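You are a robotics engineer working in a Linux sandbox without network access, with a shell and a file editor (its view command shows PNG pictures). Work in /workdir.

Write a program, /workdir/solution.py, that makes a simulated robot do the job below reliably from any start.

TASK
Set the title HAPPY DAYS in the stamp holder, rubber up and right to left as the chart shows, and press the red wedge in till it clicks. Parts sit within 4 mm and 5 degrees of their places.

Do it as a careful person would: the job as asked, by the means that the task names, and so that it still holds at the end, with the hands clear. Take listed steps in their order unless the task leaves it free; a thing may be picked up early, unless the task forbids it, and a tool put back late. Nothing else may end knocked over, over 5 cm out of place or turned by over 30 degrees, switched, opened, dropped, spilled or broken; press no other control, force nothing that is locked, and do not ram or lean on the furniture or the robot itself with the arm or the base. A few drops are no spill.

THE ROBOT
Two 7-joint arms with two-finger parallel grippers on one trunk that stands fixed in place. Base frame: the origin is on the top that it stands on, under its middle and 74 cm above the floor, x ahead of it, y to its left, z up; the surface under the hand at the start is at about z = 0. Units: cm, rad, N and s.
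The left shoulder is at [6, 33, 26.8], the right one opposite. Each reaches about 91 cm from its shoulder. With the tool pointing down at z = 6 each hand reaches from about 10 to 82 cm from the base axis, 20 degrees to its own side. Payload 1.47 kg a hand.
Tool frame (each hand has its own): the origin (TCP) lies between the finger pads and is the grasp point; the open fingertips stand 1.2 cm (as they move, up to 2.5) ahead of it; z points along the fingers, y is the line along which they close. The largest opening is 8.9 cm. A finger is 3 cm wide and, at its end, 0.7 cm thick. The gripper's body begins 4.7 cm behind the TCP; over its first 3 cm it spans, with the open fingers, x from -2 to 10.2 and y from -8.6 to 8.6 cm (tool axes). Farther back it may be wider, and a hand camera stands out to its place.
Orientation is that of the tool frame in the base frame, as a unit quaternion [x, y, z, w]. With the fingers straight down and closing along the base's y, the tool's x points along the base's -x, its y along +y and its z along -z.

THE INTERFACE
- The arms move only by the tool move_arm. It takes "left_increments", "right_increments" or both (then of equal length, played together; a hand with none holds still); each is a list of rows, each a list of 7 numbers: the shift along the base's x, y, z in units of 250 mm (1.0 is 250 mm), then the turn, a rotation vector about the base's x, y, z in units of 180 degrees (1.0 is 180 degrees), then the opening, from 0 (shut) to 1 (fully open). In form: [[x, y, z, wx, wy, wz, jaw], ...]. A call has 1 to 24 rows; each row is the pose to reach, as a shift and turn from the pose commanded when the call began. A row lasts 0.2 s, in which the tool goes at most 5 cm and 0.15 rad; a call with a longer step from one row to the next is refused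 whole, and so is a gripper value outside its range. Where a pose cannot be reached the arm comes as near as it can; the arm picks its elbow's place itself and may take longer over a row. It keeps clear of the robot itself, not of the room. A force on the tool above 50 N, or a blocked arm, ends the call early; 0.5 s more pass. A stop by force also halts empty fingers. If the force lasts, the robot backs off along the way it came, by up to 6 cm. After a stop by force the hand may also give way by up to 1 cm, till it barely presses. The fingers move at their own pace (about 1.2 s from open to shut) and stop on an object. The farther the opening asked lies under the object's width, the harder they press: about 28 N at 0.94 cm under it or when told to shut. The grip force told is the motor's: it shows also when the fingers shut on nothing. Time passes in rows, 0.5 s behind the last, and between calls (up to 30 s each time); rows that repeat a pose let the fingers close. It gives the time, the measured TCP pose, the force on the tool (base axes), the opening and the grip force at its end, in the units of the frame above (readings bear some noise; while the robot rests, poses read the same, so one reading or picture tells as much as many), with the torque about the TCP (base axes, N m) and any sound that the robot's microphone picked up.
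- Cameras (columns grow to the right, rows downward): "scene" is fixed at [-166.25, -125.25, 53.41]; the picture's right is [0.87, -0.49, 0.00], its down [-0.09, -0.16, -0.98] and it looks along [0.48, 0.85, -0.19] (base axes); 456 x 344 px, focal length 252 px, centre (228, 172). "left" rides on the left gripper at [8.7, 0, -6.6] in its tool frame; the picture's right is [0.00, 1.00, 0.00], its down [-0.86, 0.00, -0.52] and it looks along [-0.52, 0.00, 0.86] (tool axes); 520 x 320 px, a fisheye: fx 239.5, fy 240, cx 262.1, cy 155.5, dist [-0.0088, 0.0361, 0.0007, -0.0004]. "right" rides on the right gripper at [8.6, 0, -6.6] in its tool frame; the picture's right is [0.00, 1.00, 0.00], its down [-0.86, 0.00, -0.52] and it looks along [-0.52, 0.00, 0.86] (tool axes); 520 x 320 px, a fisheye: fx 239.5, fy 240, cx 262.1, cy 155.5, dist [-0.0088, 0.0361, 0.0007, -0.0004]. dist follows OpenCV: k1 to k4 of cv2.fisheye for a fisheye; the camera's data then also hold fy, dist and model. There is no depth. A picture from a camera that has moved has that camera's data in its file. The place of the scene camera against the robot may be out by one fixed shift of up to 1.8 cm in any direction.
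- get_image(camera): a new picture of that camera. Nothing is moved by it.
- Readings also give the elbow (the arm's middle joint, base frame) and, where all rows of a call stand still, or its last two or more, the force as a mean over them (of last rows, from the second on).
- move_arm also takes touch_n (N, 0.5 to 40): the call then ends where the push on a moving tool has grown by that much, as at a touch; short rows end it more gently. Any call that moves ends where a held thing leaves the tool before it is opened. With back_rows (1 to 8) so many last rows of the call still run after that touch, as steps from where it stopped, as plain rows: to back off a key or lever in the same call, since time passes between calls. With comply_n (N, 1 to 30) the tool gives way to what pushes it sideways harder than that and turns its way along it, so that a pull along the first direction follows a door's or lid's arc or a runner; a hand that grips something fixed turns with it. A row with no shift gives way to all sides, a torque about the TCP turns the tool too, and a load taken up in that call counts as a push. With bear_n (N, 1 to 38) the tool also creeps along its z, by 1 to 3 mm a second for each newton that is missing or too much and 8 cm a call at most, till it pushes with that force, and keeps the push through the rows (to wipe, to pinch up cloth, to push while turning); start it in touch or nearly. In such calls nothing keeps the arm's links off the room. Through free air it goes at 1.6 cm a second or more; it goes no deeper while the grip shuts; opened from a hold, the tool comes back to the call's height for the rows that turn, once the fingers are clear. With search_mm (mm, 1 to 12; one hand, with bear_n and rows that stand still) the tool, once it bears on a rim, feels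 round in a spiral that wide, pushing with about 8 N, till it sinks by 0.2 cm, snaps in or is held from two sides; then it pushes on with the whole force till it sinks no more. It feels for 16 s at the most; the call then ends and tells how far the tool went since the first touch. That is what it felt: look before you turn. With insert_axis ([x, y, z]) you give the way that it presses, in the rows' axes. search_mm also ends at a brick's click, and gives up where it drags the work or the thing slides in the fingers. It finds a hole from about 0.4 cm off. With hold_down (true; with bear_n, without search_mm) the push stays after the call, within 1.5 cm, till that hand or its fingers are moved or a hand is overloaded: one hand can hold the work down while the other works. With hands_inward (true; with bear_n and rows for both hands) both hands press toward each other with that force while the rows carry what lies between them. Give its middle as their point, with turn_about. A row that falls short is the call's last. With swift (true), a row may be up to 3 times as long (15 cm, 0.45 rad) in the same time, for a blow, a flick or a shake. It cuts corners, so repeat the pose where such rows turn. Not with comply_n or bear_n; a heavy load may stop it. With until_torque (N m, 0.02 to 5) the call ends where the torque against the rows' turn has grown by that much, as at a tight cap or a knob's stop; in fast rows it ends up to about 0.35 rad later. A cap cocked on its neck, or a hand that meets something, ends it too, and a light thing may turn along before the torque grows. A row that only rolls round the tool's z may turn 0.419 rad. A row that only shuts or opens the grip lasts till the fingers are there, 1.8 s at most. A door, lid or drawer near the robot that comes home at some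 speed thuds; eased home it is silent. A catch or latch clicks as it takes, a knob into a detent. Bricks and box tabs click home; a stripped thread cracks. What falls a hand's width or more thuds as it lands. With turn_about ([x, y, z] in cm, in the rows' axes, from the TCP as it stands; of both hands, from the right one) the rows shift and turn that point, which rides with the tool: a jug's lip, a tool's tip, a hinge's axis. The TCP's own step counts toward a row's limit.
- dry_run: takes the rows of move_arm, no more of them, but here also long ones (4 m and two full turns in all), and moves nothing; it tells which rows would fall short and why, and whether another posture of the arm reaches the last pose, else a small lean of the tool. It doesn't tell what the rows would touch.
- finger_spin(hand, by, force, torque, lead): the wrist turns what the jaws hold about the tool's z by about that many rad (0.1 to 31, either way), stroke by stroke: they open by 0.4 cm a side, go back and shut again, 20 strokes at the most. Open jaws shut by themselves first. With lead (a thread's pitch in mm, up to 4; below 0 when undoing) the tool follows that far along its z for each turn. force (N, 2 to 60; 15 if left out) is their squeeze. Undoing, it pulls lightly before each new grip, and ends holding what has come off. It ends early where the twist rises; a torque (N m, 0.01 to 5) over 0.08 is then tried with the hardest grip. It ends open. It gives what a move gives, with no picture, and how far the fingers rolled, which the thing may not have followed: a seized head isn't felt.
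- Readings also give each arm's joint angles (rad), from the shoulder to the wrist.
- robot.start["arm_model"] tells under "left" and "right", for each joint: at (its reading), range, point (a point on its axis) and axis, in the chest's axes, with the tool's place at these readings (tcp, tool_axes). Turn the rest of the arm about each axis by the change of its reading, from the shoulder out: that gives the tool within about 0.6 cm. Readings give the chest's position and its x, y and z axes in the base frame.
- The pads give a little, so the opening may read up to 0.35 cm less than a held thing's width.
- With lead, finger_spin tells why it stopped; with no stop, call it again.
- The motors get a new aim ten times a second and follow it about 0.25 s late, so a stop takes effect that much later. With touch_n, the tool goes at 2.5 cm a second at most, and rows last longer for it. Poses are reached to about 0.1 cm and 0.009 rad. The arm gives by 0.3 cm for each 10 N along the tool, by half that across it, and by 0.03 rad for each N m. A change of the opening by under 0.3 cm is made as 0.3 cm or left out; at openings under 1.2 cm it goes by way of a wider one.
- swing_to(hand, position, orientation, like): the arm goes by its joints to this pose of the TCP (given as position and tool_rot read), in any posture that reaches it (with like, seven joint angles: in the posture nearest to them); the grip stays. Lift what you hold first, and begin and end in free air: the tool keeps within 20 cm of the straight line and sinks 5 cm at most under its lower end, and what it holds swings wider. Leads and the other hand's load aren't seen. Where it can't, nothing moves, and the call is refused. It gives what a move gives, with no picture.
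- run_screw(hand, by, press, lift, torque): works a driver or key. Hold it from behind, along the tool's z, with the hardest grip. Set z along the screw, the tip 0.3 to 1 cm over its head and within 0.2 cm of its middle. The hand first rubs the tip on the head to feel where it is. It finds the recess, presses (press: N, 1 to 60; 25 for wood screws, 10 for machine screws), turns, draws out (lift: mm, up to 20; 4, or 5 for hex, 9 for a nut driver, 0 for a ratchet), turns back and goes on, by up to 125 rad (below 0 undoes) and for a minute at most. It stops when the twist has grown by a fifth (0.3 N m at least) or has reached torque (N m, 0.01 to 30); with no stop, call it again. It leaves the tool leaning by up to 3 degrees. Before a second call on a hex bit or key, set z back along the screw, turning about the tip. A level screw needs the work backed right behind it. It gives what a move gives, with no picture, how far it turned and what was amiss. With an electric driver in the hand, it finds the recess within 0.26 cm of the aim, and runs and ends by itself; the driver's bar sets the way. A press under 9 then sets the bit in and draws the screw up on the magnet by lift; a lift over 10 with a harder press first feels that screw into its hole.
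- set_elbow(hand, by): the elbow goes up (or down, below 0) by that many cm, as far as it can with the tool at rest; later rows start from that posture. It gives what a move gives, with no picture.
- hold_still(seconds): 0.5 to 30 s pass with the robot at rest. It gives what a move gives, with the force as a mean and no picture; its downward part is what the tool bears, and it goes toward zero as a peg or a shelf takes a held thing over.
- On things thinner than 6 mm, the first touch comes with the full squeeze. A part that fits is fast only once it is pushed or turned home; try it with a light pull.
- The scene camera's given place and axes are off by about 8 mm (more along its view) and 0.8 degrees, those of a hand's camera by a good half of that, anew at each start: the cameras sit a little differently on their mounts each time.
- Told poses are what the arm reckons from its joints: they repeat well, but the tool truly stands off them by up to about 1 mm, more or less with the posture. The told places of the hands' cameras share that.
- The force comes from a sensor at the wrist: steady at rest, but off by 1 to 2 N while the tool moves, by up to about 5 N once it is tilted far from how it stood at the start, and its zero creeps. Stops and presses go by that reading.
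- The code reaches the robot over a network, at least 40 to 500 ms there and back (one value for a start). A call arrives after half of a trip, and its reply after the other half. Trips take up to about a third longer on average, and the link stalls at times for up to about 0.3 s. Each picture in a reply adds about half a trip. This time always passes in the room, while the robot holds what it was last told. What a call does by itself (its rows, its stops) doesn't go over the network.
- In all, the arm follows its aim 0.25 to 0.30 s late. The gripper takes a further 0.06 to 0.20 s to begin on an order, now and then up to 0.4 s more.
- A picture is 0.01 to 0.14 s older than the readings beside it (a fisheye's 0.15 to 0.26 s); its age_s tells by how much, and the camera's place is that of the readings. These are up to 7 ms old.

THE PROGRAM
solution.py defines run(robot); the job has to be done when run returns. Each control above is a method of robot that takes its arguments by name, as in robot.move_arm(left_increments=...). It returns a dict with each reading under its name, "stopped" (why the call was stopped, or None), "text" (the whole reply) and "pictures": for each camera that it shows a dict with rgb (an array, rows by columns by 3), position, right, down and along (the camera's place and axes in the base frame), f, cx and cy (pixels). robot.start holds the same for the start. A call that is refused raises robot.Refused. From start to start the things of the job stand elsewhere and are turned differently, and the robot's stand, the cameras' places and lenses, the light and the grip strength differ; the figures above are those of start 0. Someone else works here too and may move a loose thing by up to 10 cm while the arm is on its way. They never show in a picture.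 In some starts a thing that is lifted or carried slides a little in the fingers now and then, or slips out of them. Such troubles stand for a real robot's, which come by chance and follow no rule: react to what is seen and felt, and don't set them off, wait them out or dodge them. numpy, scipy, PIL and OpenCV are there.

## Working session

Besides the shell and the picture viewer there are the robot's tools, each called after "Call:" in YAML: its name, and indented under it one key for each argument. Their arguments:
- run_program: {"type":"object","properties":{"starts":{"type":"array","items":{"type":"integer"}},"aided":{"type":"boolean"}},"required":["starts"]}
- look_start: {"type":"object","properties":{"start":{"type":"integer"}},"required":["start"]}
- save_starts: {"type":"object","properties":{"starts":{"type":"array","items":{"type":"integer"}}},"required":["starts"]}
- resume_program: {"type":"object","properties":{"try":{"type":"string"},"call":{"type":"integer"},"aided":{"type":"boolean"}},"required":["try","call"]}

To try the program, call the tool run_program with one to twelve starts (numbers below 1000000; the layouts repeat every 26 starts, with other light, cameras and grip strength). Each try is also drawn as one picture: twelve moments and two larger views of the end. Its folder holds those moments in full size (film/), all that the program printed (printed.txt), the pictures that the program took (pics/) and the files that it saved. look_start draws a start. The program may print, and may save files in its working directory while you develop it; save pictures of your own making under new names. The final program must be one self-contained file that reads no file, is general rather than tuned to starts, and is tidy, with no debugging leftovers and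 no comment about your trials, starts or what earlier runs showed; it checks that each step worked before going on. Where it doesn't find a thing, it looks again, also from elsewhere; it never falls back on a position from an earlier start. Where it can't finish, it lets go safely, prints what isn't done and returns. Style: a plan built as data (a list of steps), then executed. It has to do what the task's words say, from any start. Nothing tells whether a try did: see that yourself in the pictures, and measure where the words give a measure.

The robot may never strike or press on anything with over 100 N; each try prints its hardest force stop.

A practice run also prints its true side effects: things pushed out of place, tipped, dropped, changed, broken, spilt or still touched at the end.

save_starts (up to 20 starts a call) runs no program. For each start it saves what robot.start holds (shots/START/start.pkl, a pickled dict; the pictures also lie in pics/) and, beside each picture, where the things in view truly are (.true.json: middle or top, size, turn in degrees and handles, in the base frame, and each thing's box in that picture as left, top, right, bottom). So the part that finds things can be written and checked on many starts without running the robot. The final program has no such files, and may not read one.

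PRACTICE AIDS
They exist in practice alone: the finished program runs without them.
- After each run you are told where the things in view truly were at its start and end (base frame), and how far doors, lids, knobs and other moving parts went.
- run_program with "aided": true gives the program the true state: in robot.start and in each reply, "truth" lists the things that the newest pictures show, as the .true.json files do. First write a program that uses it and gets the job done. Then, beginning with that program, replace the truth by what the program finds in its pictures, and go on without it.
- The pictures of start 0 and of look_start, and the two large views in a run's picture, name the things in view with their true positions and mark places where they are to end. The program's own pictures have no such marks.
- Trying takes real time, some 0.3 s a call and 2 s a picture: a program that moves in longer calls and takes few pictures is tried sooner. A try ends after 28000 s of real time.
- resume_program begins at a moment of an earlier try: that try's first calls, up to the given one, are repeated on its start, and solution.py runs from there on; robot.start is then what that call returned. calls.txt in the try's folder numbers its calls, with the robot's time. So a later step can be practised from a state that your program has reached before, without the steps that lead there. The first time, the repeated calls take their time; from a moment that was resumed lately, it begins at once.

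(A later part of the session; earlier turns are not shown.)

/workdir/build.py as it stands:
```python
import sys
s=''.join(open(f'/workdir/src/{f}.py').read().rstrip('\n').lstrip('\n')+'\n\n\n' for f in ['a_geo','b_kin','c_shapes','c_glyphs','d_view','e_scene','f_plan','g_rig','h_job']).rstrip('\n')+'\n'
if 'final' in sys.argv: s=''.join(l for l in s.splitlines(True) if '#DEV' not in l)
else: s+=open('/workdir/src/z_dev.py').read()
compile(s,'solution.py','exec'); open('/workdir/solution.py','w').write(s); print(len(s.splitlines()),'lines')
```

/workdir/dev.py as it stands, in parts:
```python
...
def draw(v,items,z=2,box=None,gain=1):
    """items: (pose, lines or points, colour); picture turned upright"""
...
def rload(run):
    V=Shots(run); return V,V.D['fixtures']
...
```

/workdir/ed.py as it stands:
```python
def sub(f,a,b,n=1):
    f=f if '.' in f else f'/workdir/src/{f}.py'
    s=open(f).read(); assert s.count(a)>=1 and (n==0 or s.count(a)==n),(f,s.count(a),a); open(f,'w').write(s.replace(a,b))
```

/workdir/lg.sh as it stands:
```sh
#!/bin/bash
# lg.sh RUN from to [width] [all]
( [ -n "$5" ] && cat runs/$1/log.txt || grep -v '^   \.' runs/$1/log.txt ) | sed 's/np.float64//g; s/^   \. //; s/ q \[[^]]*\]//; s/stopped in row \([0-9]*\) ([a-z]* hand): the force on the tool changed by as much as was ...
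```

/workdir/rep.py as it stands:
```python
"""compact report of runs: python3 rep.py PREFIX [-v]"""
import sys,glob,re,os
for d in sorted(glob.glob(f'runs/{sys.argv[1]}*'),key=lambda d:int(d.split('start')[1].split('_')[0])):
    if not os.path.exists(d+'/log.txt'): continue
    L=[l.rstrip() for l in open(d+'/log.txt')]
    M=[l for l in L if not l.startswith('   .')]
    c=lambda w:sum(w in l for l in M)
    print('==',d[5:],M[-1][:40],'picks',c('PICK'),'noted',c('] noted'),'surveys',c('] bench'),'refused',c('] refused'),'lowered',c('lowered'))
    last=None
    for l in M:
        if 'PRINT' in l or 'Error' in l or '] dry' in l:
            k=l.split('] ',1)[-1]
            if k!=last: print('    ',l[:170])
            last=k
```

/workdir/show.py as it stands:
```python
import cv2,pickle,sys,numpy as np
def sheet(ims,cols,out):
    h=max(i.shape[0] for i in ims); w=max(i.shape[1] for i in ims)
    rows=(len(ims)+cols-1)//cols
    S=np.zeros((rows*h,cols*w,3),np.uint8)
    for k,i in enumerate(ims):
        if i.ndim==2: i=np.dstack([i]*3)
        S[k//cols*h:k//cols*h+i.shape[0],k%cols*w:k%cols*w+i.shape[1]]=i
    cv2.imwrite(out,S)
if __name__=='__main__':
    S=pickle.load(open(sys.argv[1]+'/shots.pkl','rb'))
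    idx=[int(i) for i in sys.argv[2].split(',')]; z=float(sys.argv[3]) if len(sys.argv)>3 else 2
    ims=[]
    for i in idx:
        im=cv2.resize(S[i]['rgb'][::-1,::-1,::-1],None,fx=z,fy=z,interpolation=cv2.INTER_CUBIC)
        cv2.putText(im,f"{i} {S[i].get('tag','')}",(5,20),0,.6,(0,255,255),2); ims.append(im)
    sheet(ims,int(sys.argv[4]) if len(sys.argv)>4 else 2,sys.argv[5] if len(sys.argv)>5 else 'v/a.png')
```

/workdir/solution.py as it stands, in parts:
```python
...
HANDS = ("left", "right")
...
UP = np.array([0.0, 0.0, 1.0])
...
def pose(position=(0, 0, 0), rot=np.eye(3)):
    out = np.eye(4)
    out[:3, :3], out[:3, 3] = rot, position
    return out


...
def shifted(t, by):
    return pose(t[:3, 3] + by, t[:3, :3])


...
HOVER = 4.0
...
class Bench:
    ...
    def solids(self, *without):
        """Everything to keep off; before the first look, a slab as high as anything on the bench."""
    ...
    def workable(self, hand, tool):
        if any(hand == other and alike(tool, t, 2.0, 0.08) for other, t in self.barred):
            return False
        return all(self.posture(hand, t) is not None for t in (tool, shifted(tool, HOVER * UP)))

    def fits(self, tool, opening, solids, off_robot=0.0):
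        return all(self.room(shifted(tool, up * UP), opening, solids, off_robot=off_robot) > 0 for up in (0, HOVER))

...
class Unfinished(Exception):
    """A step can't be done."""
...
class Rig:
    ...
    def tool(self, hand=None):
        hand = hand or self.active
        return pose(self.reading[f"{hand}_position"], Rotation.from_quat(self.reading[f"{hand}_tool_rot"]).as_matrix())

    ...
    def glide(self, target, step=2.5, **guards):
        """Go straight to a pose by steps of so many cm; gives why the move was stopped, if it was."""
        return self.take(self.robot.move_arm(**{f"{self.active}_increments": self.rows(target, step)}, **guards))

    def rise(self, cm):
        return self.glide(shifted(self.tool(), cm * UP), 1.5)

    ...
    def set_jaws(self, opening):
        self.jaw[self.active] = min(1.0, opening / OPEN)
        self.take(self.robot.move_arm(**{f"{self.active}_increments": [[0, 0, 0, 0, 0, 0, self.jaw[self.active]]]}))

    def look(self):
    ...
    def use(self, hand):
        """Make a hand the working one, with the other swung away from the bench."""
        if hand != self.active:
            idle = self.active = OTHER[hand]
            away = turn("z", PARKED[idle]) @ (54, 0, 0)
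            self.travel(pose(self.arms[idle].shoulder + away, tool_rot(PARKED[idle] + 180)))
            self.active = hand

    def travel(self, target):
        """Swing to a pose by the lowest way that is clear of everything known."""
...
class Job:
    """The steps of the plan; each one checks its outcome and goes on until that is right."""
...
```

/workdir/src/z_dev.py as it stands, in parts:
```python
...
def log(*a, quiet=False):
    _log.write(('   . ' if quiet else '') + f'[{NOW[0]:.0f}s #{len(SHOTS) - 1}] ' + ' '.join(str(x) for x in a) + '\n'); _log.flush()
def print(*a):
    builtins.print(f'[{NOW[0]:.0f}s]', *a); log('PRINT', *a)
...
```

```bash
cd /workdir && python3 rep.py 024 | grep == | cut -c1-120; ./lg.sh 024_start127 540 665 150 all | grep -v "travel\|confirm"; ./lg.sh 024_start126 655 700 170
```

```text
== 024_start117 [682s #69] END cpu 42 picks 15 noted 7 surveys 1 refused 0 lowered 11
== 024_start118 [566s #51] END cpu 19 picks 11 noted 2 surveys 1 refused 0 lowered 13
== 024_start119 [645s #68] END cpu 40 picks 14 noted 6 surveys 1 refused 0 lowered 13
== 024_start120 [676s #76] END cpu 44 picks 15 noted 8 surveys 1 refused 0 lowered 15
== 024_start121 [580s #60] END cpu 29 picks 13 noted 4 surveys 1 refused 0 lowered 11
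== 024_start122 [549s #64] END cpu 24 picks 14 noted 4 surveys 1 refused 0 lowered 15
== 024_start123 [511s #53] END cpu 21 picks 11 noted 2 surveys 1 refused 0 lowered 13
== 024_start124 [645s #65] END cpu 28 picks 14 noted 5 surveys 1 refused 0 lowered 14
== 024_start125 [711s #86] END cpu 46 picks 18 noted 11 surveys 1 refused 0 lowered 11
== 024_start126 [742s #90] END cpu 59 picks 19 noted 11 surveys 1 refused 0 lowered 12
== 024_start127 [662s #72] END cpu 39 picks 15 noted 8 surveys 1 refused 0 lowered 12
== 024_start136 [566s #68] END cpu 34 picks 13 noted 5 surveys 1 refused 0 lowered 12
[541s #60] held [-0.    0.    0.08] -0.6 1.09 []
[542s #60] glide l [30.53, 9.98, 11.82] F [0.2, -0.7, 0.1] w 2.41  
[544s #60] force l [30.53, 9.98, 11.82] F [0.1, -0.7, 0.2] w 2.41  
[548s #60] glide l [30.58, 9.92, 6.92] F [-0.1, -0.4, 1.0] w 2.41 TOUCH22 
[550s #60] force l [30.58, 9.92, 6.92] F [0.0, -0.2, 0.5] w 2.41  
[550s #60] lowered 0.03 push -0.1 0.3 at 30.58
[551s #60] glide l [30.61, 9.89, 7.05] F [-0.1, -0.1, 0.5] w 2.41  
[553s #60] glide l [30.59, 9.39, 6.98] F [-0.4, 1.9, 0.5] w 2.41 TOUCH11 
[555s #60] set_jaws l [30.63, 9.35, 7.02] F [-0.1, -0.3, 0.1] w 3.81  
[556s #60] glide l [30.59, 9.35, 11.55] F [0.2, -0.5, 0.2] w 3.81  
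[556s #61] after [0.02 0.08 0.  ] []
[556s #61] STEP set S as number 10
[556s #61] PICK S left [ 17.83 -17.76   1.65] w 2.4 open 3.6 pitch 0 goal [30.5 11.   4.2]
[558s #61] set_jaws l [30.59, 9.36, 11.54] F [0.3, -0.5, 0.4] w 3.47  
[559s #62] hover [0.01 0.07 0.  ] -0.4 []
[562s #62] glide l [17.63, -18.34, 4.32] F [0.0, -0.3, 0.1] w 3.47  
[563s #62] set_jaws l [17.63, -18.34, 4.33] F [0.0, -0.1, 0.6] w 2.41  
[565s #62] glide l [17.6, -18.33, 10.02] F [0.1, -0.3, 0.1] w 2.41  
[569s #63] held [-0.  -0.   0.2] -1.8 1.21 []
[570s #63] glide l [30.6, 11.82, 11.73] F [0.0, -0.7, 0.3] w 2.41  
[572s #63] force l [30.61, 11.81, 11.73] F [0.1, -0.7, 0.4] w 2.41  
[577s #63] glide l [30.61, 11.76, 6.93] F [-0.1, -0.2, 0.8] w 2.41 TOUCH22 
[578s #63] force l [30.61, 11.76, 6.93] F [-0.1, 0.0, 0.6] w 2.41  
[578s #63] lowered 0.04 push -0.2 0.2 at 30.61
[579s #63] glide l [30.62, 11.76, 7.02] F [0.1, 0.0, 0.2] w 2.41  
[583s #63] glide l [30.58, 10.86, 7.01] F [-0.2, 1.6, 0.5] w 2.41 TOUCH15 
[584s #63] set_jaws l [30.6, 10.83, 7.02] F [0.0, -0.2, 0.3] w 3.81  
[585s #63] glide l [30.58, 10.84, 11.55] F [0.2, -0.2, 0.4] w 3.81  
[585s #64] after [-0.02  0.03  0.  ] []
[585s #64] STEP check the title
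[589s #64] set_jaws l [26.35, -1.35, 14.03] F [-1.1, 0.5, 1.1] w 8.88  
[589s #65] row [('H', [0.02, -0.08]), ('A', [0.02, -0.07]), ('P', [0.01, -0.09]), ('P', [-0.01, -0.05]), ('Y', [-0.01, -0.03]), ('*', [-0.05, -0.05]),
[589s #65] STEP put the wedge in behind the title
[600s #68] noted [('wedge', [44.23, 26.56, 2.95], 19, 1.0, 1, 1)]  [1.49, 0.99, 0.81, 0.8, 0.56]
[600s #68] PICK wedge left [44.23 26.56  2.95] w 2.3 open 3.0 pitch 0 goal [30.5 12.   4.1]
[603s #68] set_jaws l [42.97, 30.46, 12.69] F [-0.8, -0.2, 0.6] w 2.97  
[609s #69] hover [-0.07  0.02  0.  ] 0.8 []
[611s #69] glide l [43.17, 26.18, 5.63] F [0.3, -0.4, 0.4] w 2.97  
[613s #69] set_jaws l [43.17, 26.18, 5.64] F [0.4, -0.6, 0.5] w 2.27  
[614s #69] glide l [43.14, 26.17, 9.99] F [-0.1, 0.1, 0.3] w 2.27  
[620s #70] held [-0.   -0.    0.04] 3.3 1.34 []
[622s #70] glide l [30.53, 13.08, 11.69] F [-0.1, -0.1, 0.2] w 2.27  
[623s #70] force l [30.53, 13.08, 11.69] F [0.0, -0.2, 0.2] w 2.27  
[628s #70] glide l [30.6, 13.21, 6.97] F [-0.8, 0.6, 1.2] w 2.27 TOUCH22 
[629s #70] force l [30.61, 13.21, 6.97] F [-0.8, 0.9, 0.8] w 2.27  
[629s #70] lowered 0.18 push -0.8 0.6 at 30.61
[630s #70] glide l [30.61, 13.21, 7.07] F [-0.2, 0.0, 0.3] w 2.27  
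[631s #70] glide l [30.63, 13.26, 7.06] F [-0.9, -1.0, 0.1] w 2.27 TOUCH4 
[632s #70] set_jaws l [30.63, 13.26, 7.05] F [0.1, -0.2, 0.0] w 3.67  
[634s #70] glide l [30.6, 13.32, 11.53] F [-0.1, -0.1, 0.2] w 3.67  
[634s #71] after [0.16 0.09 0.  ] []
[634s #71] STEP press the wedge in till it clicks
[642s #71] set_jaws l [30.49, 12.19, 12.05] F [0.0, -0.1, 0.5] w 0.0  
[646s #71] glide l [30.54, 12.31, 8.27] F [-0.5, -0.2, 1.5] w 0.0 TOUCH18 
[648s #71] glide l [30.57, 12.23, 8.27] F [-0.5, 0.2, 2.2] w 0.0 TOUCH10 
[650s #71] glide l [30.47, 12.32, 8.57] F [0.1, -0.3, 0.4] w 0.0  
[653s #71] glide l [30.52, 12.27, 8.14] F [-0.3, 0.5, 1.7] w 0.0 TOUCH15 
[655s #71] glide l [30.5, 12.3, 12.1] F [-0.1, 0.0, 0.4] w 0.0  
[655s #71] STEP check the locked row
[659s #71] set_jaws l [26.34, -1.38, 13.99] F [-1.0, 0.6, 1.2] w 8.88  
[659s #72] row [('H', [-0.01, -0.09]), ('A', [-0.01, -0.09]), ('P', [-0.03, -0.1]), ('P', [-0.04, -0.07]), ('Y', [-0.04, -0.03]), ('*', [-0.07, -0.06]
[661s #72] glide l [26.34, -1.35, 24.03] F [-0.9, 0.5, 1.0] w 8.88  
[662s #72] set_jaws l [26.34, -1.34, 24.0] F [-0.8, 0.7, 1.1] w 8.88  
[662s #72] END cpu 39

[660s #80] noted [('wedge', [39.21, 29.73, 2.95], -1, 1.0, 1, 1)]  [1.33, 0.92, 0.8, 0.76, 0.59, 0.59]
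[660s #80] PICK wedge left [39.21 29.73  2.95] w 2.3 open 3.5 pitch 0 goal [25.5 12.   4.1]
[668s #81] hover [-0.09  0.17  0.  ] 0.0 []
[668s #81] PRINT wedge: there is no room for the fingers
[669s #81] PICK wedge left [39.11 29.9   2.95] w 1.2 open 2.4 pitch 0 goal [39.6 35.   2.9]
[674s #82] hover [-0.06 -0.12  0.  ] -3.1 []
[680s #83] held [-0.    0.    0.28] -8.0 1.5 []
[697s #86] noted [('wedge', [39.61, 35.22, 2.95], 3, 1.0, 1, 1)]  [1.3, 0.92, 0.89, 0.72]
[697s #86] PICK wedge left [39.61 35.22  2.95] w 2.3 open 3.5 pitch 0 goal [25.5 12.   4.1]
```

```bash
cd /workdir && grep -h "way round" runs/02[234]*/log.txt | awk '{print $6}' | tr '\n' ' '; echo; grep -c "way round" runs/02[234]*/log.txt | grep -v ":0"; cat > t55.py <<'E'
from dev import *
ims=[]
for r in ('024_start127','024_start126'):
    V,F=rload(r); ims.append(np.hstack([draw(v,[],2,(F['holder'][:3,3]+(0,0,3),760,300)) for v in V[-2:]]))
cv2.imwrite('o.png',np.vstack(ims))
E
python3 t55.py
```

```text
0.0041 0.0071 0.0036 0.0051 0.004 0.0025 0.0038 0.0044 0.004 0.0041 0.0026 0.0035 0.004 0.0009 0.002 0.0035 0.0045 0.0046 0.0047 0.004 0.0054 0.0039 0.0034 0.0049 0.0019 0.003 0.0042 
runs/022_start33/log.txt:1
runs/022_start71/log.txt:2
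runs/022_start74/log.txt:1
runs/022_start76/log.txt:1
runs/023_start105/log.txt:2
runs/023_start107/log.txt:2
runs/023_start108/log.txt:3
runs/023_start109/log.txt:1
runs/023_start110/log.txt:3
runs/024_start119/log.txt:1
runs/024_start120/log.txt:2
runs/024_start122/log.txt:1
runs/024_start123/log.txt:1
runs/024_start124/log.txt:1
runs/024_start126/log.txt:2
runs/024_start136/log.txt:3
```

View /workdir/o.png

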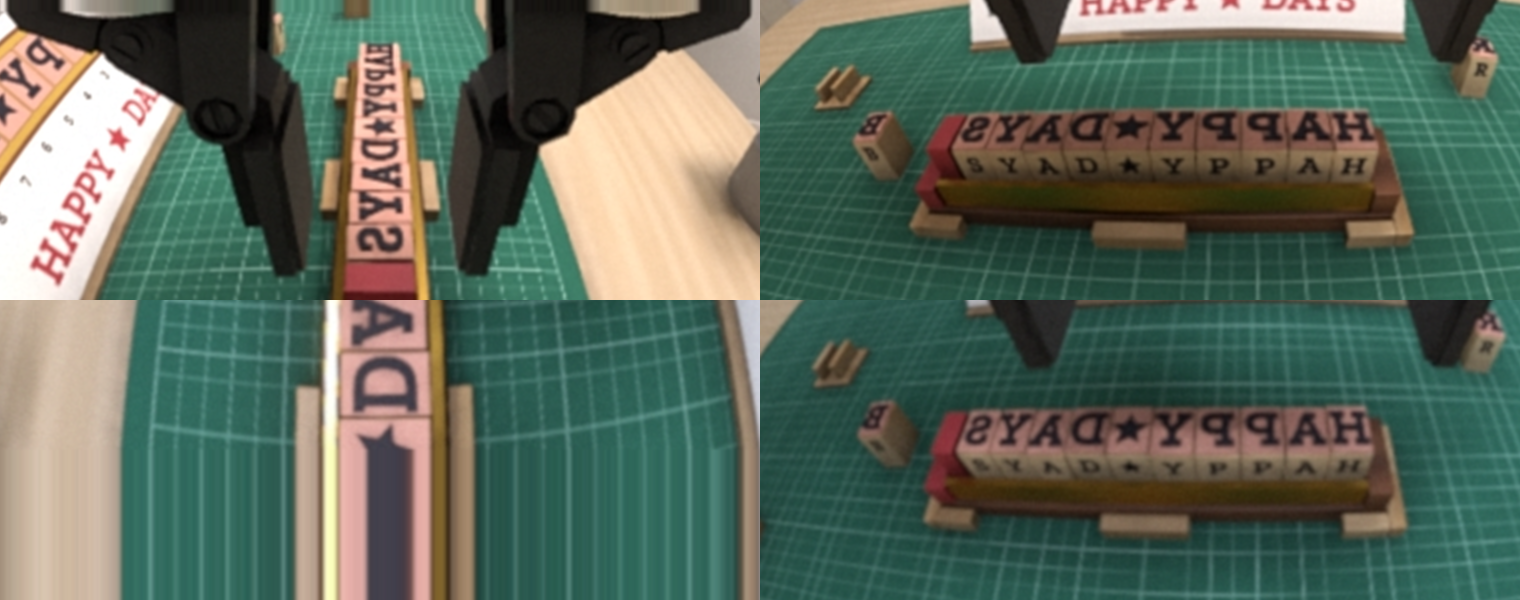

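```bash
cd /workdir && cat > t56.py <<'E'
import glob,re
for f in sorted(glob.glob('runs/02[1234]*/log.txt')):
    L=open(f).read().split('STEP put the wedge')
    if len(L)<2 or 'STEP press' not in L[1]: continue
    a,b=L[1].split('STEP press'); b=b.split('STEP check')[0]
    aft=re.findall(r'after (\[.*?\])',a)[-1]
    G=[(re.search(r'\[[-\d.]+, [-\d.]+, ([-\d.]+)\]',l)[1],'S' if 'snap' in l or 'click' in l else '') for l in b.splitlines() if 'glide' in l and 'stopped' in l]
    print(f[5:-8].replace('start',''),aft.replace('  ',' '),'early' if re.search('snap|click',a) else '',' '.join(x+y for x,y in G),end=' | ')
E
python3 t56.py; echo; grep -ho "\['[a-z ]*\(snap\|click\)[^]]*\]\|[a-z ]*snap.*" runs/02[34]*/log.txt | sort | uniq -c | cut -c1-200; grep "65[03]s" runs/024_start127/log.txt | cut -c1-420
```

```text
021_33 [0.26 0.14 0. ]  8.22 8.21 8.09 8.1 8.09 8.09 8.09 8.07 8.13 8.13 8.11 8.02 8.11 8.11 8.14 8.06 | 021_36 [ 0.14 -0.07 0. ]  8.29 8.19S | 021_41 [0.06 0.08 0. ]  8.2 8.2 8.07S | 021_42 [0.11 0.06 0. ]  8.25 8.21S | 021_47 [0.1 0.04 0. ]  8.26 8.14S | 021_49 [0.05 0.06 0. ]  8.26 8.26 8.27 8.13S | 022_33 [0.12 0.11 0. ]  8.21 8.11S | 022_67 [0.14 0.05 0. ]  8.2 8.16S | 022_68 [0.12 0.04 0. ]  8.26 8.15S | 022_70 [ 0.15 -0.01 0. ]  8.31 8.25S | 022_71 [-0.07 -0.01 0. ]  8.26 8.28 8.16S | 022_72 [0.25 0.04 0. ]  8.3 8.29 8.19S | 022_73 [ 0.16 -0.05 0. ]  8.24 8.2S | 022_74 [-0.06 0.18 0. ]  8.33 8.27S | 022_75 [0.1 0.01 0. ]  8.26 8.25 8.15S | 022_76 [0.13 0.07 0. ]  8.27 8.19S | 022_77 [-0.15 0.13 0. ]  8.33 8.3S | 023_104 [0.15 0.02 0. ]  8.25 8.25 8.18S | 023_105 [0.07 0.03 0. ]  8.3 8.21S | 023_106 [0.11 0.04 0. ]  8.28 8.22S | 023_107 [0.09 0.01 0. ]  8.26 8.2S | 023_108 [ 0.01 -0.05 0. ]  8.22 8.2S | 023_109 [0.09 0.09 0. ]  8.27 8.2S | 023_110 [0.08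 0.01 0. ]  8.26 8.21S | 023_112 [ 0.24 -0.06 0. ]  8.27 8.22S | 023_113 [ 0.24 -0.02 0. ]  8.29 8.26S | 023_114 [0.05 0.05 0. ]  8.26 8.15S | 023_115 [0.08 0.11 0. ]  8.25 8.21S | 023_116 [0.09 0.05 0. ]  8.27 8.22S | 024_117 [0.1 0.05 0. ]  8.25 8.14S | 024_118 [ 0.07 -0.05 0. ]  8.2 8.15S | 024_119 [0.12 0.09 0. ]  8.27 8.22S | 024_120 [0.01 0.13 0. ]  8.25 8.21S | 024_121 [0.1 0.04 0. ]  8.23 8.2S | 024_122 [ 0.2 -0.15 0. ]  8.28 8.25S | 024_123 [0.1 0.08 0. ]  8.27 8.22S | 024_124 [ 0.11 -0.  0. ]  8.26 8.15S | 024_125 [ 0.06 -0.1  0. ]  8.21 8.12S | 024_126 [-0.09 0.12 0. ]  8.27 8.18S | 024_127 [0.16 0.09 0. ]  8.27 8.27 8.14S | 024_136 [ 0.14 -0.15 0. ]  8.32 8.22S | 
      1  as far along as  snap
     23  as far along as t snap
   . [650s #71] glide l [30.47, 12.32, 8.57] F [0.1, -0.3, 0.4] w 0.0 q [0.7, -0.2, -0.0, 2.8, -0.0, 0.6, -2.4]  
   . [653s #71] glide l [30.52, 12.27, 8.14] F [-0.3, 0.5, 1.7] w 0.0 q [0.7, -0.2, -0.0, 2.8, -0.0, 0.6, -2.4] stopped in row 15 (left hand): the force on the tool changed by as much as was asked; the commanded pose now lies on the row's line, as far along as t snap
```

```bash
cd /workdir && grep -n "STEP press" -B8 -A12 runs/021_start33/log.txt | sed 's/stopped in row \([0-9]*\) ([a-z]* hand): the force.*/TOUCH\1/; s/ q \[[^]]*\]//' | cut -c1-170; tail -4 runs/021_start33/log.txt | cut -c1-200; tail -2 runs/021_start33/calls.txt; cat runs/021_start33/printed.txt | tail -3
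```

```text
722-   . [1316s #162] glide l [30.56, 3.15, 6.84] F [0.3, 0.4, 1.6] w 2.29 TOUCH22
723-   . [1318s #162] force l [30.56, 3.14, 6.84] F [0.3, 0.3, 1.5] w 2.29  
724-[1318s #162] lowered 0.27 push -0.1 1.0 at 30.56
725-   . [1319s #162] glide l [30.56, 3.14, 6.93] F [0.3, 0.2, 0.6] w 2.29  
726-   . [1320s #162] set_jaws l [30.57, 3.14, 6.93] F [0.4, 0.1, 0.7] w 3.67  
727-   . [1322s #162] glide l [30.52, 3.15, 11.44] F [0.6, 0.0, 0.7] w 3.67  
728-   . [1322s #163] confirm wedge 0.61
729-[1322s #163] after [0.26 0.14 0.  ] [('TRUE', 'red wedge', [0.11, -0.24, 0.2], 180, 0)]
730:[1322s #163] STEP press the wedge in till it clicks
731-   . [1328s #163] travel l [30.46, 2.27, 12.08] F [0.6, -0.1, 0.7] w 3.67  
732-   . [1330s #163] set_jaws l [30.47, 2.27, 12.08] F [0.4, 0.0, 0.7] w 0.0  
733-   . [1334s #163] glide l [30.49, 2.28, 8.22] F [0.5, 0.1, 1.6] w 0.0 TOUCH18
734-   . [1337s #163] glide l [30.54, 2.27, 8.21] F [-0.5, 0.1, 2.8] w 0.0 TOUCH10
735-   . [1338s #163] glide l [30.55, 2.29, 8.52] F [0.6, -0.1, 0.7] w 0.0  
736-   . [1342s #163] glide l [30.46, 2.25, 8.09] F [0.0, -0.2, 1.2] w 0.0 TOUCH19
737-   . [1343s #163] glide l [30.47, 2.27, 8.5] F [0.5, -0.1, 0.7] w 0.0  
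738-   . [1348s #163] glide l [30.48, 2.24, 8.1] F [0.2, 0.1, 1.8] w 0.0 TOUCH20
739-   . [1349s #163] glide l [30.47, 2.3, 8.45] F [0.4, -0.2, 0.7] w 0.0  
740-   . [1351s #163] glide l [30.5, 2.32, 12.46] F [0.6, 0.0, 0.7] w 0.0  
741-   . [1355s #163] travel l [30.44, 2.28, 12.11] F [0.5, -0.2, 0.6] w 0.0  
742-   . [1356s #163] set_jaws l [30.44, 2.27, 12.12] F [0.5, -0.1, 0.8] w 0.0  
[1451s #163] PRINT Stopped: the wedge was not heard to click. Not done: press the wedge in till it clicks; check the locked row
   . [1452s #163] glide r [30.41, 2.97, 23.96] F [-0.6, -1.8, 0.8] w 0.0 q [0.9, -0.1, 0.1, 2.2, 0.0, 1.1, 1.0]  
   . [1455s #163] set_jaws r [30.43, 2.96, 23.95] F [-0.6, -1.3, 0.4] w 8.87 q [0.9, -0.1, 0.1, 2.2, 0.0, 1.1, 1.0]  
[1455s #163] END cpu 122
767 1452.5 s move_arm
768 1454.6 s move_arm
[1149s] wedge: it slipped out of the fingers
[1275s] wedge: it slipped out of the fingers
[1451s] Stopped: the wedge was not heard to click. Not done: press the wedge in till it clicks; check the locked row
```

```bash
cd /workdir && cp -r src src_bak_024 && python3 - <<'E'
from ed import sub
sub('h_job','''        for hand, touch in itertools.product(sorted(HANDS, key=lambda hand: hand != rig.active), touches):
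            if bench.fits(shifted(touch, 0.6 * UP), 0, bench.solids()) and bench.workable(hand, touch):
                rig.use(hand)
                rig.travel(shifted(touch, HOVER * UP))
                rig.set_jaws(0)
                rig.glide(shifted(touch, -0.5 * UP), 0.25, touch_n=3)
                for force in (14, 18, 23):
                    rig.glide(shifted(touch, -1.3 * UP), 0.07, touch_n=force)
                    seated = rig.tool()[2, 3] - touch[2, 3] < 0.3
                    clicked = any(word in sound for sound in rig.sounds for word in ("snap", "click"))
                    rig.rise(HOVER if clicked and seated else 0.4)
                    if clicked and seated:
                        return
                rig.rise(HOVER)
        raise Unfinished("the wedge was not heard to click")
''','''        for hand, touch in itertools.product(sorted(HANDS, key=lambda hand: hand != rig.active), touches):
            if bench.fits(shifted(touch, 0.6 * UP), 0, bench.solids()) and bench.workable(hand, touch):
                with contextlib.suppress(Setback):
                    rig.use(hand)
                    rig.travel(shifted(touch, HOVER * UP))
                    rig.set_jaws(0)
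                    rig.glide(shifted(touch, -0.5 * UP), 0.25, touch_n=3)
                    home = any(self.press(touch, force, -stroke * wedge.pose[:3, 0]) for force, stroke in PRESSES)
                    rig.rise(HOVER)
                    if home:
                        return
        raise Unfinished("the wedge was not heard to click")

    def press(self, touch, force, stroke):
        """Press once, after a light stroke along the wedge's top if one is given; tells whether it clicked home."""
        rig = self.rig
        if stroke.any():
            rig.glide(shifted(touch, -0.5 * UP), 0.1, touch_n=3)
            rig.glide(shifted(rig.tool(), stroke), 0.04, bear_n=5)
        rig.glide(shifted(touch, stroke - 1.3 * UP), 0.07, touch_n=force)
        seated = rig.tool()[2, 3] - touch[2, 3] < 0.3
        rig.rise(0.4)
        return seated and any(word in sound for sound in rig.sounds for word in ("snap", "click"))
''')
sub('h_job','''TRIES = 50
''','''# The presses on the wedge: the force in N, and how far the wedge is first stroked toward the holder's red end.
PRESSES = ((14, 0.0), (18, 0.0), (16, 0.35), (24, 0.0), (22, 0.35))
TRIES = 50
''')
E
cat > exp_wedge.py <<'E'

_slide = Job.slide_home
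def _wrong(self, move, slot):
    if move.part.name != 'wedge': return _slide(self, move, slot)
    self.rig.glide(shifted(self.rig.tool(), 0.8 * slot[:3, 0]), 0.08, touch_n=5)
Job.slide_home = _wrong
_press = Job.press
def _watched(self, touch, force, stroke):
    ok = _press(self, touch, force, stroke); self.rig.look(); w = self.bench.row[-1].pose
    log('PRESSED', force, stroke.any(), ok, [(q['name'], q['centre'], q['tilt']) for q in SHOTS[-1]['truth'] if q['name'] in ('red wedge', 'stamp holder')])
    return ok
Job.press = _watched
E
python3 build.py && cat exp_wedge.py >> solution.py
```

```text
1939 lines
```

Call:
run_program:
  starts: [1,19,14,11,18,3]
  aided: true

```text
start 1: the program ran to its end; ended at 643 s after 356 calls; force stops 0; side effects: none; picture: runs/025_start1/film.png
truly, at the start (base frame, cm): letter h stamp middle [33.8, 24.5, 3.0], turned 134.0 degrees; letter a stamp middle [24.8, -10.2, 3.0], turned 8.0 degrees; letter p stamp middle [15.8, 22.2, 1.6], turned 116.0 degrees; letter p stamp middle [32.5, -18.5, 3.0], turned -83.0 degrees; letter y stamp middle [28.6, -30.1, 3.0], turned 141.0 degrees; star stamp middle [41.5, 24.0, 3.0], turned 77.0 degrees; letter d stamp middle [36.3, -11.9, 3.0], turned 58.0 degrees; letter a stamp middle [27.3, 24.8, 3.0], turned -18.0 degrees; letter y stamp middle [35.0, 33.3, 3.0], turned -69.0 degrees; letter s stamp middle [18.4, -16.8, 1.6], turned 161.0 degrees; red wedge middle [45.1, 27.2, 3.0], turned -94.0 degrees; wedge stand middle [40.0, 29.5, 2.3], turned -90.0 degrees; letter b stamp middle [32.5, 19.0, 3.0], turned -86.0 degrees; stamp chart middle [48.5, 3.0, 7.8], turned -90.0 degrees; letter v stamp middle [25.5, 30.0, 3.0], turned -90.0 degrees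; green project board middle [37.0, 3.0, 1.2], turned -90.0 degrees
truly, at the end (base frame, cm): letter h stamp middle [30.5, -5.9, 4.2], turned -90.0 degrees; letter a stamp middle [30.4, 6.7, 4.2], turned -90.0 degrees; letter p stamp middle [30.5, -0.5, 4.2], turned -90.0 degrees; letter p stamp middle [30.5, -2.3, 4.2], turned -90.0 degrees; letter y stamp middle [30.5, 1.3, 4.2], turned -90.0 degrees; star stamp middle [30.4, 3.1, 4.2], turned -90.0 degrees; letter d stamp middle [30.5, 4.9, 4.2], turned -90.0 degrees; letter a stamp middle [30.5, -4.1, 4.2], turned -90.0 degrees; letter y stamp middle [30.5, 8.5, 4.2], turned -90.0 degrees; letter s stamp middle [30.5, 10.3, 4.2], turned -90.0 degrees; red wedge middle [30.5, 12.1, 4.2], turned 91.0 degrees; stamp holder middle [30.5, 2.9, 2.7], turned -90.0 degrees; green project board middle [37.0, 3.0, 1.2], turned -90.0 degrees; letter r stamp middle [39.5, -16.0, 3.0], turned -96.0 degrees; stamp chart middle [48.5, 3.0, 7.8], turned -90.0 degrees; letter b stamp middle [32.5, 19.0, 3.0], turned -86.0 degrees
[449s] wedge: it slipped out of the fingers

start 19: the program ran to its end; ended at 571 s after 291 calls; force stops 0; side effects: none; picture: runs/025_start19/film.png
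truly, at the start (base frame, cm): letter h stamp middle [32.5, 19.5, 3.0], turned -86.0 degrees; letter a stamp middle [19.2, -14.2, 1.6], turned 174.0 degrees; letter p stamp middle [18.9, 6.2, 1.6], turned -52.0 degrees; letter p stamp middle [33.2, -22.9, 3.0], turned -74.0 degrees; letter y stamp middle [21.2, -27.2, 3.0], turned -11.0 degrees; star stamp middle [41.0, 18.4, 3.0], turned -48.0 degrees; letter d stamp middle [35.9, -15.1, 3.0], turned -134.0 degrees; letter a stamp middle [16.9, 22.8, 1.6], turned 1.0 degrees; letter y stamp middle [32.5, 25.0, 3.0], turned -83.0 degrees; letter s stamp middle [27.8, -21.8, 3.0], turned -99.0 degrees; red wedge middle [40.0, 24.5, 3.4], turned -90.0 degrees; stamp chart middle [48.5, -2.0, 7.8], turned -90.0 degrees; wedge stand middle [40.0, 24.5, 2.3], turned -90.0 degrees; letter v stamp middle [25.5, 25.0, 3.0], turned -90.0 degrees; letter b stamp middle [32.5, 14.0, 3.0], turned -86.0 degrees; stamp holder middle [30.5, -2.0, 2.7], turned -90.0 degrees
truly, at the end (base frame, cm): letter h stamp middle [30.6, -10.9, 4.2], turned -90.0 degrees; letter a stamp middle [30.6, -9.1, 4.2], turned -90.0 degrees; letter p stamp middle [30.6, -5.5, 4.2], turned -90.0 degrees; letter p stamp middle [30.6, -7.3, 4.2], turned -90.0 degrees; letter y stamp middle [30.5, 3.5, 4.2], turned -90.0 degrees; star stamp middle [30.5, -1.9, 4.2], turned -90.0 degrees; letter d stamp middle [30.5, -0.1, 4.2], turned -90.0 degrees; letter a stamp middle [30.5, 1.7, 4.2], turned -90.0 degrees; letter y stamp middle [30.5, -3.7, 4.2], turned -90.0 degrees; letter s stamp middle [30.6, 5.3, 4.2], turned -90.0 degrees; red wedge middle [30.6, 7.1, 4.2], turned 91.0 degrees; stamp holder middle [30.5, -2.1, 2.7], turned -90.0 degrees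; green project board middle [37.0, -2.0, 1.2], turned -90.0 degrees; letter r stamp middle [39.5, -21.0, 3.0], turned -96.0 degrees; stamp chart middle [48.5, -2.0, 7.8], turned -90.0 degrees; letter b stamp middle [32.5, 14.0, 3.0], turned -86.0 degrees

start 14: the program ran to its end; ended at 639 s after 376 calls; force stops 0; side effects: none; picture: runs/025_start14/film.png
truly, at the start (base frame, cm): letter h stamp middle [34.6, 13.9, 3.0], turned -70.0 degrees; letter a stamp middle [20.7, -25.8, 3.0], turned 134.0 degrees; letter p stamp middle [25.4, 6.1, 3.0], turned -179.0 degrees; letter p stamp middle [32.5, -28.5, 3.0], turned -83.0 degrees; letter y stamp middle [21.7, -36.2, 3.0], turned -86.0 degrees; star stamp middle [40.7, 6.0, 3.0], turned -123.0 degrees; letter d stamp middle [36.2, -19.3, 3.0], turned 135.0 degrees; letter a stamp middle [19.1, 17.1, 1.6], turned 83.0 degrees; letter y stamp middle [36.6, 26.0, 3.0], turned 2.0 degrees; letter s stamp middle [22.5, -30.3, 3.0], turned -165.0 degrees; red wedge middle [40.1, 23.4, 3.0], turned 91.0 degrees; letter r stamp middle [39.5, -26.0, 3.0], turned -96.0 degrees; stamp chart middle [48.5, -7.0, 7.8], turned -90.0 degrees; letter o stamp middle [32.5, -34.0, 3.0], turned -83.0 degrees; wedge stand middle [40.0, 19.5, 2.3], turned -90.0 degrees; green project board middle [37.0, -7.0, 1.2], turned -90.0 degrees
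truly, at the end (base frame, cm): letter h stamp middle [30.6, -15.9, 4.2], turned -90.0 degrees; letter a stamp middle [30.5, -3.0, 4.2], turned -90.0 degrees; letter p stamp middle [30.5, -10.5, 4.2], turned -90.0 degrees; letter p stamp middle [30.5, -12.3, 4.2], turned -90.0 degrees; letter y stamp middle [30.6, 6.9, 2.3], turned -102.0 degrees; star stamp middle [30.5, -6.9, 4.2], turned -90.0 degrees; letter d stamp middle [30.5, -5.1, 4.2], turned -90.0 degrees; letter a stamp middle [30.6, -14.1, 4.2], turned -90.0 degrees; letter y stamp middle [30.5, -8.7, 4.2], turned -90.0 degrees; letter s stamp middle [24.4, 7.6, 3.0], turned -93.0 degrees; red wedge middle [30.5, 2.1, 4.2], turned 90.0 degrees; letter b stamp middle [32.5, 9.3, 3.0], turned -99.0 degrees; stamp holder middle [30.5, -7.0, 2.7], turned -90.0 degrees; green project board middle [37.0, -7.0, 1.2], turned -90.0 degrees; letter v stamp middle [25.5, 20.0, 3.0], turned -90.0 degrees; stamp chart middle [48.5, -7.0, 7.8], turned -90.0 degrees
[406s] wedge: it slipped out of the fingers
[491s] wedge: it doesn't stand in its place
[636s] Stopped: not seen in place: Y S. Not done: check the locked row

start 11: the program ran to its end; ended at 582 s after 332 calls; force stops 0; side effects: none; picture: runs/025_start11/film.png
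truly, at the start (base frame, cm): letter h stamp middle [32.5, 24.5, 3.0], turned -86.0 degrees; letter a stamp middle [22.2, -2.0, 3.0], turned 54.0 degrees; letter p stamp middle [16.0, 12.3, 1.6], turned -140.0 degrees; letter p stamp middle [32.5, -18.5, 3.0], turned -83.0 degrees; letter y stamp middle [17.0, -20.7, 1.6], turned 86.0 degrees; star stamp middle [40.6, 21.1, 3.0], turned -124.0 degrees; letter d stamp middle [32.5, -13.0, 3.0], turned -96.0 degrees; letter a stamp middle [17.7, 24.5, 1.6], turned 47.0 degrees; letter y stamp middle [32.5, 30.0, 3.0], turned -83.0 degrees; letter s stamp middle [22.5, -18.3, 3.0], turned -171.0 degrees; red wedge middle [36.5, 26.5, 3.0], turned 49.0 degrees; stamp chart middle [48.5, 3.0, 7.8], turned -90.0 degrees; letter r stamp middle [39.5, -16.0, 3.0], turned -96.0 degrees; stamp holder middle [30.5, 3.0, 2.7], turned -90.0 degrees; green project board middle [37.0, 3.0, 1.2], turned -90.0 degrees; letter o stamp middle [32.5, -24.0, 3.0], turned -83.0 degrees
truly, at the end (base frame, cm): letter h stamp middle [30.5, -5.9, 4.2], turned -90.0 degrees; letter a stamp middle [30.6, -4.1, 4.2], turned -90.0 degrees; letter p stamp middle [30.6, -0.5, 4.2], turned -90.0 degrees; letter p stamp middle [30.6, -2.3, 4.2], turned -90.0 degrees; letter y stamp middle [30.6, 8.5, 4.2], turned -90.0 degrees; star stamp middle [30.5, 3.1, 4.2], turned -90.0 degrees; letter d stamp middle [30.5, 4.9, 4.2], turned -90.0 degrees; letter a stamp middle [30.5, 6.7, 4.2], turned -90.0 degrees; letter y stamp middle [30.5, 1.3, 4.2], turned -90.0 degrees; letter s stamp middle [30.5, 10.3, 4.2], turned -90.0 degrees; red wedge middle [30.6, 12.1, 4.2], turned -90.0 degrees; stamp holder middle [30.6, 2.9, 2.7], turned -90.0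 degrees; green project board middle [37.0, 3.0, 1.2], turned -90.0 degrees; letter r stamp middle [39.5, -16.0, 3.0], turned -96.0 degrees; stamp chart middle [48.5, 3.0, 7.8], turned -90.0 degrees; letter b stamp middle [32.5, 19.0, 3.0], turned -86.0 degrees
[148s] A: it is no longer where it was seen

start 18: the program ran to its end; ended at 577 s after 338 calls; force stops 0; side effects: none; picture: runs/025_start18/film.png
truly, at the start (base frame, cm): letter h stamp middle [32.5, 9.5, 3.0], turned -86.0 degrees; letter a stamp middle [25.8, -16.1, 3.0], turned -86.0 degrees; letter p stamp middle [19.0, 6.3, 1.6], turned 109.0 degrees; letter p stamp middle [32.5, -34.9, 3.0], turned -26.0 degrees; letter y stamp middle [21.5, -37.3, 3.0], turned 63.0 degrees; star stamp middle [41.7, 2.8, 3.0], turned 161.0 degrees; letter d stamp middle [36.0, -22.9, 3.0], turned -158.0 degrees; letter a stamp middle [26.7, 11.1, 3.0], turned 166.0 degrees; letter y stamp middle [37.1, 22.0, 3.0], turned -101.0 degrees; letter s stamp middle [26.2, -28.4, 3.0], turned -157.0 degrees; red wedge middle [44.3, 14.6, 3.0], turned 99.0 degrees; letter r stamp middle [39.5, -31.0, 3.0], turned -96.0 degrees; stamp chart middle [48.5, -12.0, 7.8], turned -90.0 degrees; stamp holder middle [30.5, -12.0, 2.7], turned -90.0 degrees; green project board middle [37.0, -12.0, 1.2], turned -90.0 degrees; wedge stand middle [40.0, 14.5, 2.3], turned -90.0 degrees
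truly, at the end (base frame, cm): letter h stamp middle [30.6, -20.9, 4.2], turned -90.0 degrees; letter a stamp middle [30.6, -19.1, 4.2], turned -90.0 degrees; letter p stamp middle [30.6, -15.5, 4.2], turned -90.0 degrees; letter p stamp middle [30.5, -17.3, 4.2], turned -90.0 degrees; letter y stamp middle [30.6, -6.4, 4.2], turned -90.0 degrees; star stamp middle [30.6, -11.9, 4.2], turned -90.0 degrees; letter d stamp middle [30.5, -10.1, 4.2], turned -90.0 degrees; letter a stamp middle [30.6, -8.2, 4.2], turned -90.0 degrees; letter y stamp middle [30.6, -13.7, 4.2], turned -90.0 degrees; letter s stamp middle [30.6, -4.6, 4.2], turned -90.0 degrees; red wedge middle [30.6, -2.9, 4.2], turned -90.0 degrees; stamp holder middle [30.6, -12.0, 2.7], turned -90.0 degrees; green project board middle [37.0, -12.0, 1.2], turned -90.0 degrees; letter r stamp middle [39.5, -31.0, 3.0], turned -96.0 degrees; stamp chart middle [48.5, -12.0, 7.8], turned -90.0 degrees; letter b stamp middle [32.5, 4.0, 3.0], turned -86.0 degrees

start 3: the program ran to its end; ended at 466 s after 291 calls; force stops 0; side effects: none; picture: runs/025_start3/film.png
truly, at the start (base frame, cm): letter h stamp middle [32.5, 24.5, 3.0], turned -86.0 degrees; letter a stamp middle [20.7, -8.1, 3.0], turned -128.0 degrees; letter p stamp middle [17.9, 15.8, 1.6], turned 23.0 degrees; letter p stamp middle [32.5, -18.5, 3.0], turned -83.0 degrees; letter y stamp middle [23.8, -29.3, 3.0], turned -15.0 degrees; star stamp middle [39.5, 22.0, 3.0], turned -86.0 degrees; letter d stamp middle [32.5, -13.0, 3.0], turned -96.0 degrees; letter a stamp middle [18.7, 21.1, 1.6], turned 131.0 degrees; letter y stamp middle [32.5, 30.0, 3.0], turned -83.0 degrees; letter s stamp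 middle [17.4, -17.2, 1.6], turned -79.0 degrees; red wedge middle [34.1, 37.1, 3.0], turned -170.0 degrees; stamp chart middle [48.5, 3.0, 7.8], turned -90.0 degrees; green project board middle [37.0, 3.0, 1.2], turned -90.0 degrees; letter r stamp middle [39.5, -16.0, 3.0], turned -96.0 degrees; red twine middle [26.2, 51.2, 0.5]; stamp holder middle [30.5, 3.0, 2.7], turned -90.0 degrees
truly, at the end (base frame, cm): letter h stamp middle [30.5, -5.9, 4.2], turned -90.0 degrees; letter a stamp middle [30.5, -4.1, 4.2], turned -90.0 degrees; letter p stamp middle [30.5, -0.5, 4.2], turned -90.0 degrees; letter p stamp middle [30.6, -2.3, 4.2], turned -90.0 degrees; letter y stamp middle [30.5, 1.3, 4.2], turned -90.0 degrees; star stamp middle [30.5, 3.1, 4.2], turned -90.0 degrees; letter d stamp middle [30.5, 4.9, 4.2], turned -90.0 degrees; letter a stamp middle [30.5, 6.7, 4.2], turned -90.0 degrees; letter y stamp middle [30.5, 8.5, 4.2], turned -90.0 degrees; letter s stamp middle [30.5, 10.3, 4.2], turned -90.0 degrees; red wedge middle [30.5, 12.1, 4.2], turned 90.0 degrees; stamp holder middle [30.5, 2.9, 2.7], turned -90.0 degrees; green project board middle [37.0, 3.0, 1.2], turned -90.0 degrees; letter r stamp middle [39.5, -16.0, 3.0], turned -96.0 degrees; stamp chart middle [48.5, 3.0, 7.8], turned -90.0 degrees; letter b stamp middle [32.5, 19.0, 3.0], turned -86.0 degrees
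```

```bash
cd /workdir && grep PRESSED runs/025*/log.txt | cut -c10-190; ./lg.sh 025_start14 385 640 230
```

```text
start1/log.txt:[635s #74] PRESSED 14 False True [('red wedge', [30.5, 12.1, 4.2], 0), ('stamp holder', [30.5, 2.9, 2.7], 0)]
start11/log.txt:[574s #63] PRESSED 14 False True [('red wedge', [30.6, 12.1, 4.2], 0), ('stamp holder', [30.6, 2.9, 2.7], 0)]
start14/log.txt:[626s #80] PRESSED 14 False True [('red wedge', [30.5, 2.1, 4.2], 0), ('stamp holder', [30.5, -7.0, 2.7], 0)]
start18/log.txt:[554s #61] PRESSED 14 False False [('red wedge', [30.6, -3.2, 4.3], 0), ('stamp holder', [30.6, -12.0, 2.7], 0)]
start18/log.txt:[560s #62] PRESSED 18 False False [('red wedge', [30.5, -2.9, 4.3], 0), ('stamp holder', [30.6, -12.0, 2.7], 0)]
start18/log.txt:[569s #63] PRESSED 16 True True [('red wedge', [30.6, -2.9, 4.2], 0), ('stamp holder', [30.6, -12.0, 2.7], 0)]
start19/log.txt:[559s #51] PRESSED 14 False True [('red wedge', [30.6, 7.1, 4.2], 0), ('stamp holder', [30.5, -2.1, 2.7], 0)]
start3/log.txt:[457s #53] PRESSED 14 False True [('red wedge', [30.5, 12.1, 4.2], 0), ('stamp holder', [30.5, 2.9, 2.7], 0)]
[392s #47] noted [('wedge', [40.04, 23.41, 2.95], 89, 1.0, 1, 1)]  [1.35, 0.99, 0.8, 0.83, 0.6]
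[392s #47] PICK wedge left [40.04 23.41  2.95] w 2.3 open 3.5 pitch 0 goal [30.5  2.1  4.1]
[397s #48] hover [ 0.03 -0.12  0.  ] 1.6 [('TRUE', 'red wedge', [0.03, 0.11, 0.05], 0, 0)]
[406s #48] PRINT wedge: it slipped out of the fingers
[416s #51] noted [('wedge', [35.54, 12.15, 2.95], 1, 1.0, 1, 0), ('V', [25.47, 20.14, 3.05], -91, 1.0, 1, 1), ('B', [32.44, 8.99, 3.05], -86, 1.0, 1, 1)] [([-0.91, 0.91], 'D', 0.39, 0.03), ([0.0, -0.86], 'H', 0.0, 0.0)] [1.34, 0.9
[428s #54] noted [('wedge', [35.55, 12.18, 2.95], 2, 1.0, 1, 1), ('B', [32.52, 8.99, 3.05], -86, 1.0, 1, 1)]  [1.49, 0.95, 0.81, 0.78, 0.56]
[428s #54] PICK wedge left [35.55 12.18  2.95] w 1.2 open 2.4 pitch 0 goal [32.5 15.1  3. ]
[434s #55] hover [-0.02  0.11  0.  ] -0.1 [('TRUE', 'red wedge', [-0.03, -0.19, 0.05], 179, 0)]
[440s #56] held [ 0.    0.   -0.16] -2.3 1.52 [('TRUE', 'red wedge', [0.08, -0.18, -0.27], -180, 0)]
[456s #59] noted [('wedge', [32.57, 14.81, 2.95], 1, 1.0, 1, 1)]  [1.49, 1.05, 0.84, 0.83, 0.61, 0.63]
[456s #59] PICK wedge left [32.57 14.81  2.95] w 2.3 open 3.5 pitch 0 goal [30.5  2.1  4.1]
[465s #60] hover [-0.26  0.03  0.  ] 1.2 [('TRUE', 'red wedge', [0.29, -0.04, 0.05], -180, 0)]
[476s #61] held [0.   0.   0.07] 2.3 1.4 [('TRUE', 'red wedge', [-0.01, -0.29, -0.02], 180, 1)]
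[485s #61] lowered 0.24 push 0.2 0.4 at 30.56
[491s #62] after [0.36 0.1  0.  ] [('TRUE', 'red wedge', [0.11, -0.44, 0.2], 180, 0)]
[491s #62] PRINT wedge: it doesn't stand in its place
[502s #65] noted [('wedge', [30.5, 1.8, 4.1], 88, 1.0, 0, 1)]  [0.75, 0.7, 0.73, 0.73, 0.7, 0.73, 0.7, 0.73, 0.7, 0.71, 0.68]
[502s #65] PICK wedge left [30.5  1.8  4.1] w 2.3 open 3.5 pitch 0 goal [24.5  9.1  3. ]
[517s #66] hover [ 0.04 -0.06  0.  ] 2.5 [('TRUE', 'letter s stamp', [-0.03, -1.44, 0.1], 180, 0), ('TRUE', 'red wedge', [0.07, 0.06, 0.2], 0, 0)]
[523s #67] held [ 0.   -0.   -0.37] -30.0 0.53 []
[542s #70] noted [('S', [24.4, 7.64, 3.05], -94, 1.0, 1, 1)]  []
[554s #73] noted [('wedge', [30.51, 2.03, 4.1], 92, 1.0, 1, 0), ('V', [25.44, 20.14, 3.05], -90, 1.0, 1, 1), ('S', [24.41, 7.61, 3.05], -93, 1.0, 1, 1), ('B', [32.54, 9.04, 3.05], -87, 1.0, 1, 1)]  [0.88, 0.66, 0.83, 0.66, 0.83, 0
[574s #76] noted [('wedge', [30.42, 2.01, 4.1], 90, 1.0, 1, 1)]  [0.78, 0.76, 0.56, 0.74, 0.76, 0.56, 0.74, 0.65]
[574s #76] PICK wedge left [30.42  2.01  4.1 ] w 2.3 open 3.5 pitch 0 goal [30.5  2.1  4.1]
[584s #77] hover [0.04 0.07 0.  ] 1.6 [('TRUE', 'red wedge', [0.04, -0.08, 0.2], -1, 0)]
[594s #78] held [-0.    0.    0.03] 0.8 0.39 []
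[601s #78] lowered 1.38 push 0.4 -0.2 at 30.58
[604s #78] lowered -0.3 push -0.4 0.1 at 30.57
[611s #79] after [0.12 0.02 0.  ] [('TRUE', 'red wedge', [0.01, -0.14, 0.2], 180, 0)]
[611s #79] STEP press the wedge in till it clicks
[626s #80] PRESSED 14 False True [('red wedge', [30.5, 2.1, 4.2], 0), ('stamp holder', [30.5, -7.0, 2.7], 0)]
[628s #80] STEP check the locked row
[631s #81] row [('H', [0.08, -0.06]), ('A', [0.09, -0.1]), ('P', [0.08, -0.12]), ('P', [0.07, -0.11]), ('Y', [0.08, -0.12]), ('*', [0.05, -0.18]), ('D', [0.08, -0.17]), ('A', [-0.24, -0.15]), ('Y', False), ('S', False), ('wedge', 
[633s #82] row [('Y', False), ('S', False)]
[634s #83] row [('Y', False), ('S', False)]
[636s #84] row [('Y', False), ('S', False)]
[636s #84] PRINT Stopped: not seen in place: Y S. Not done: check the locked row
[639s #84] END cpu 57
```

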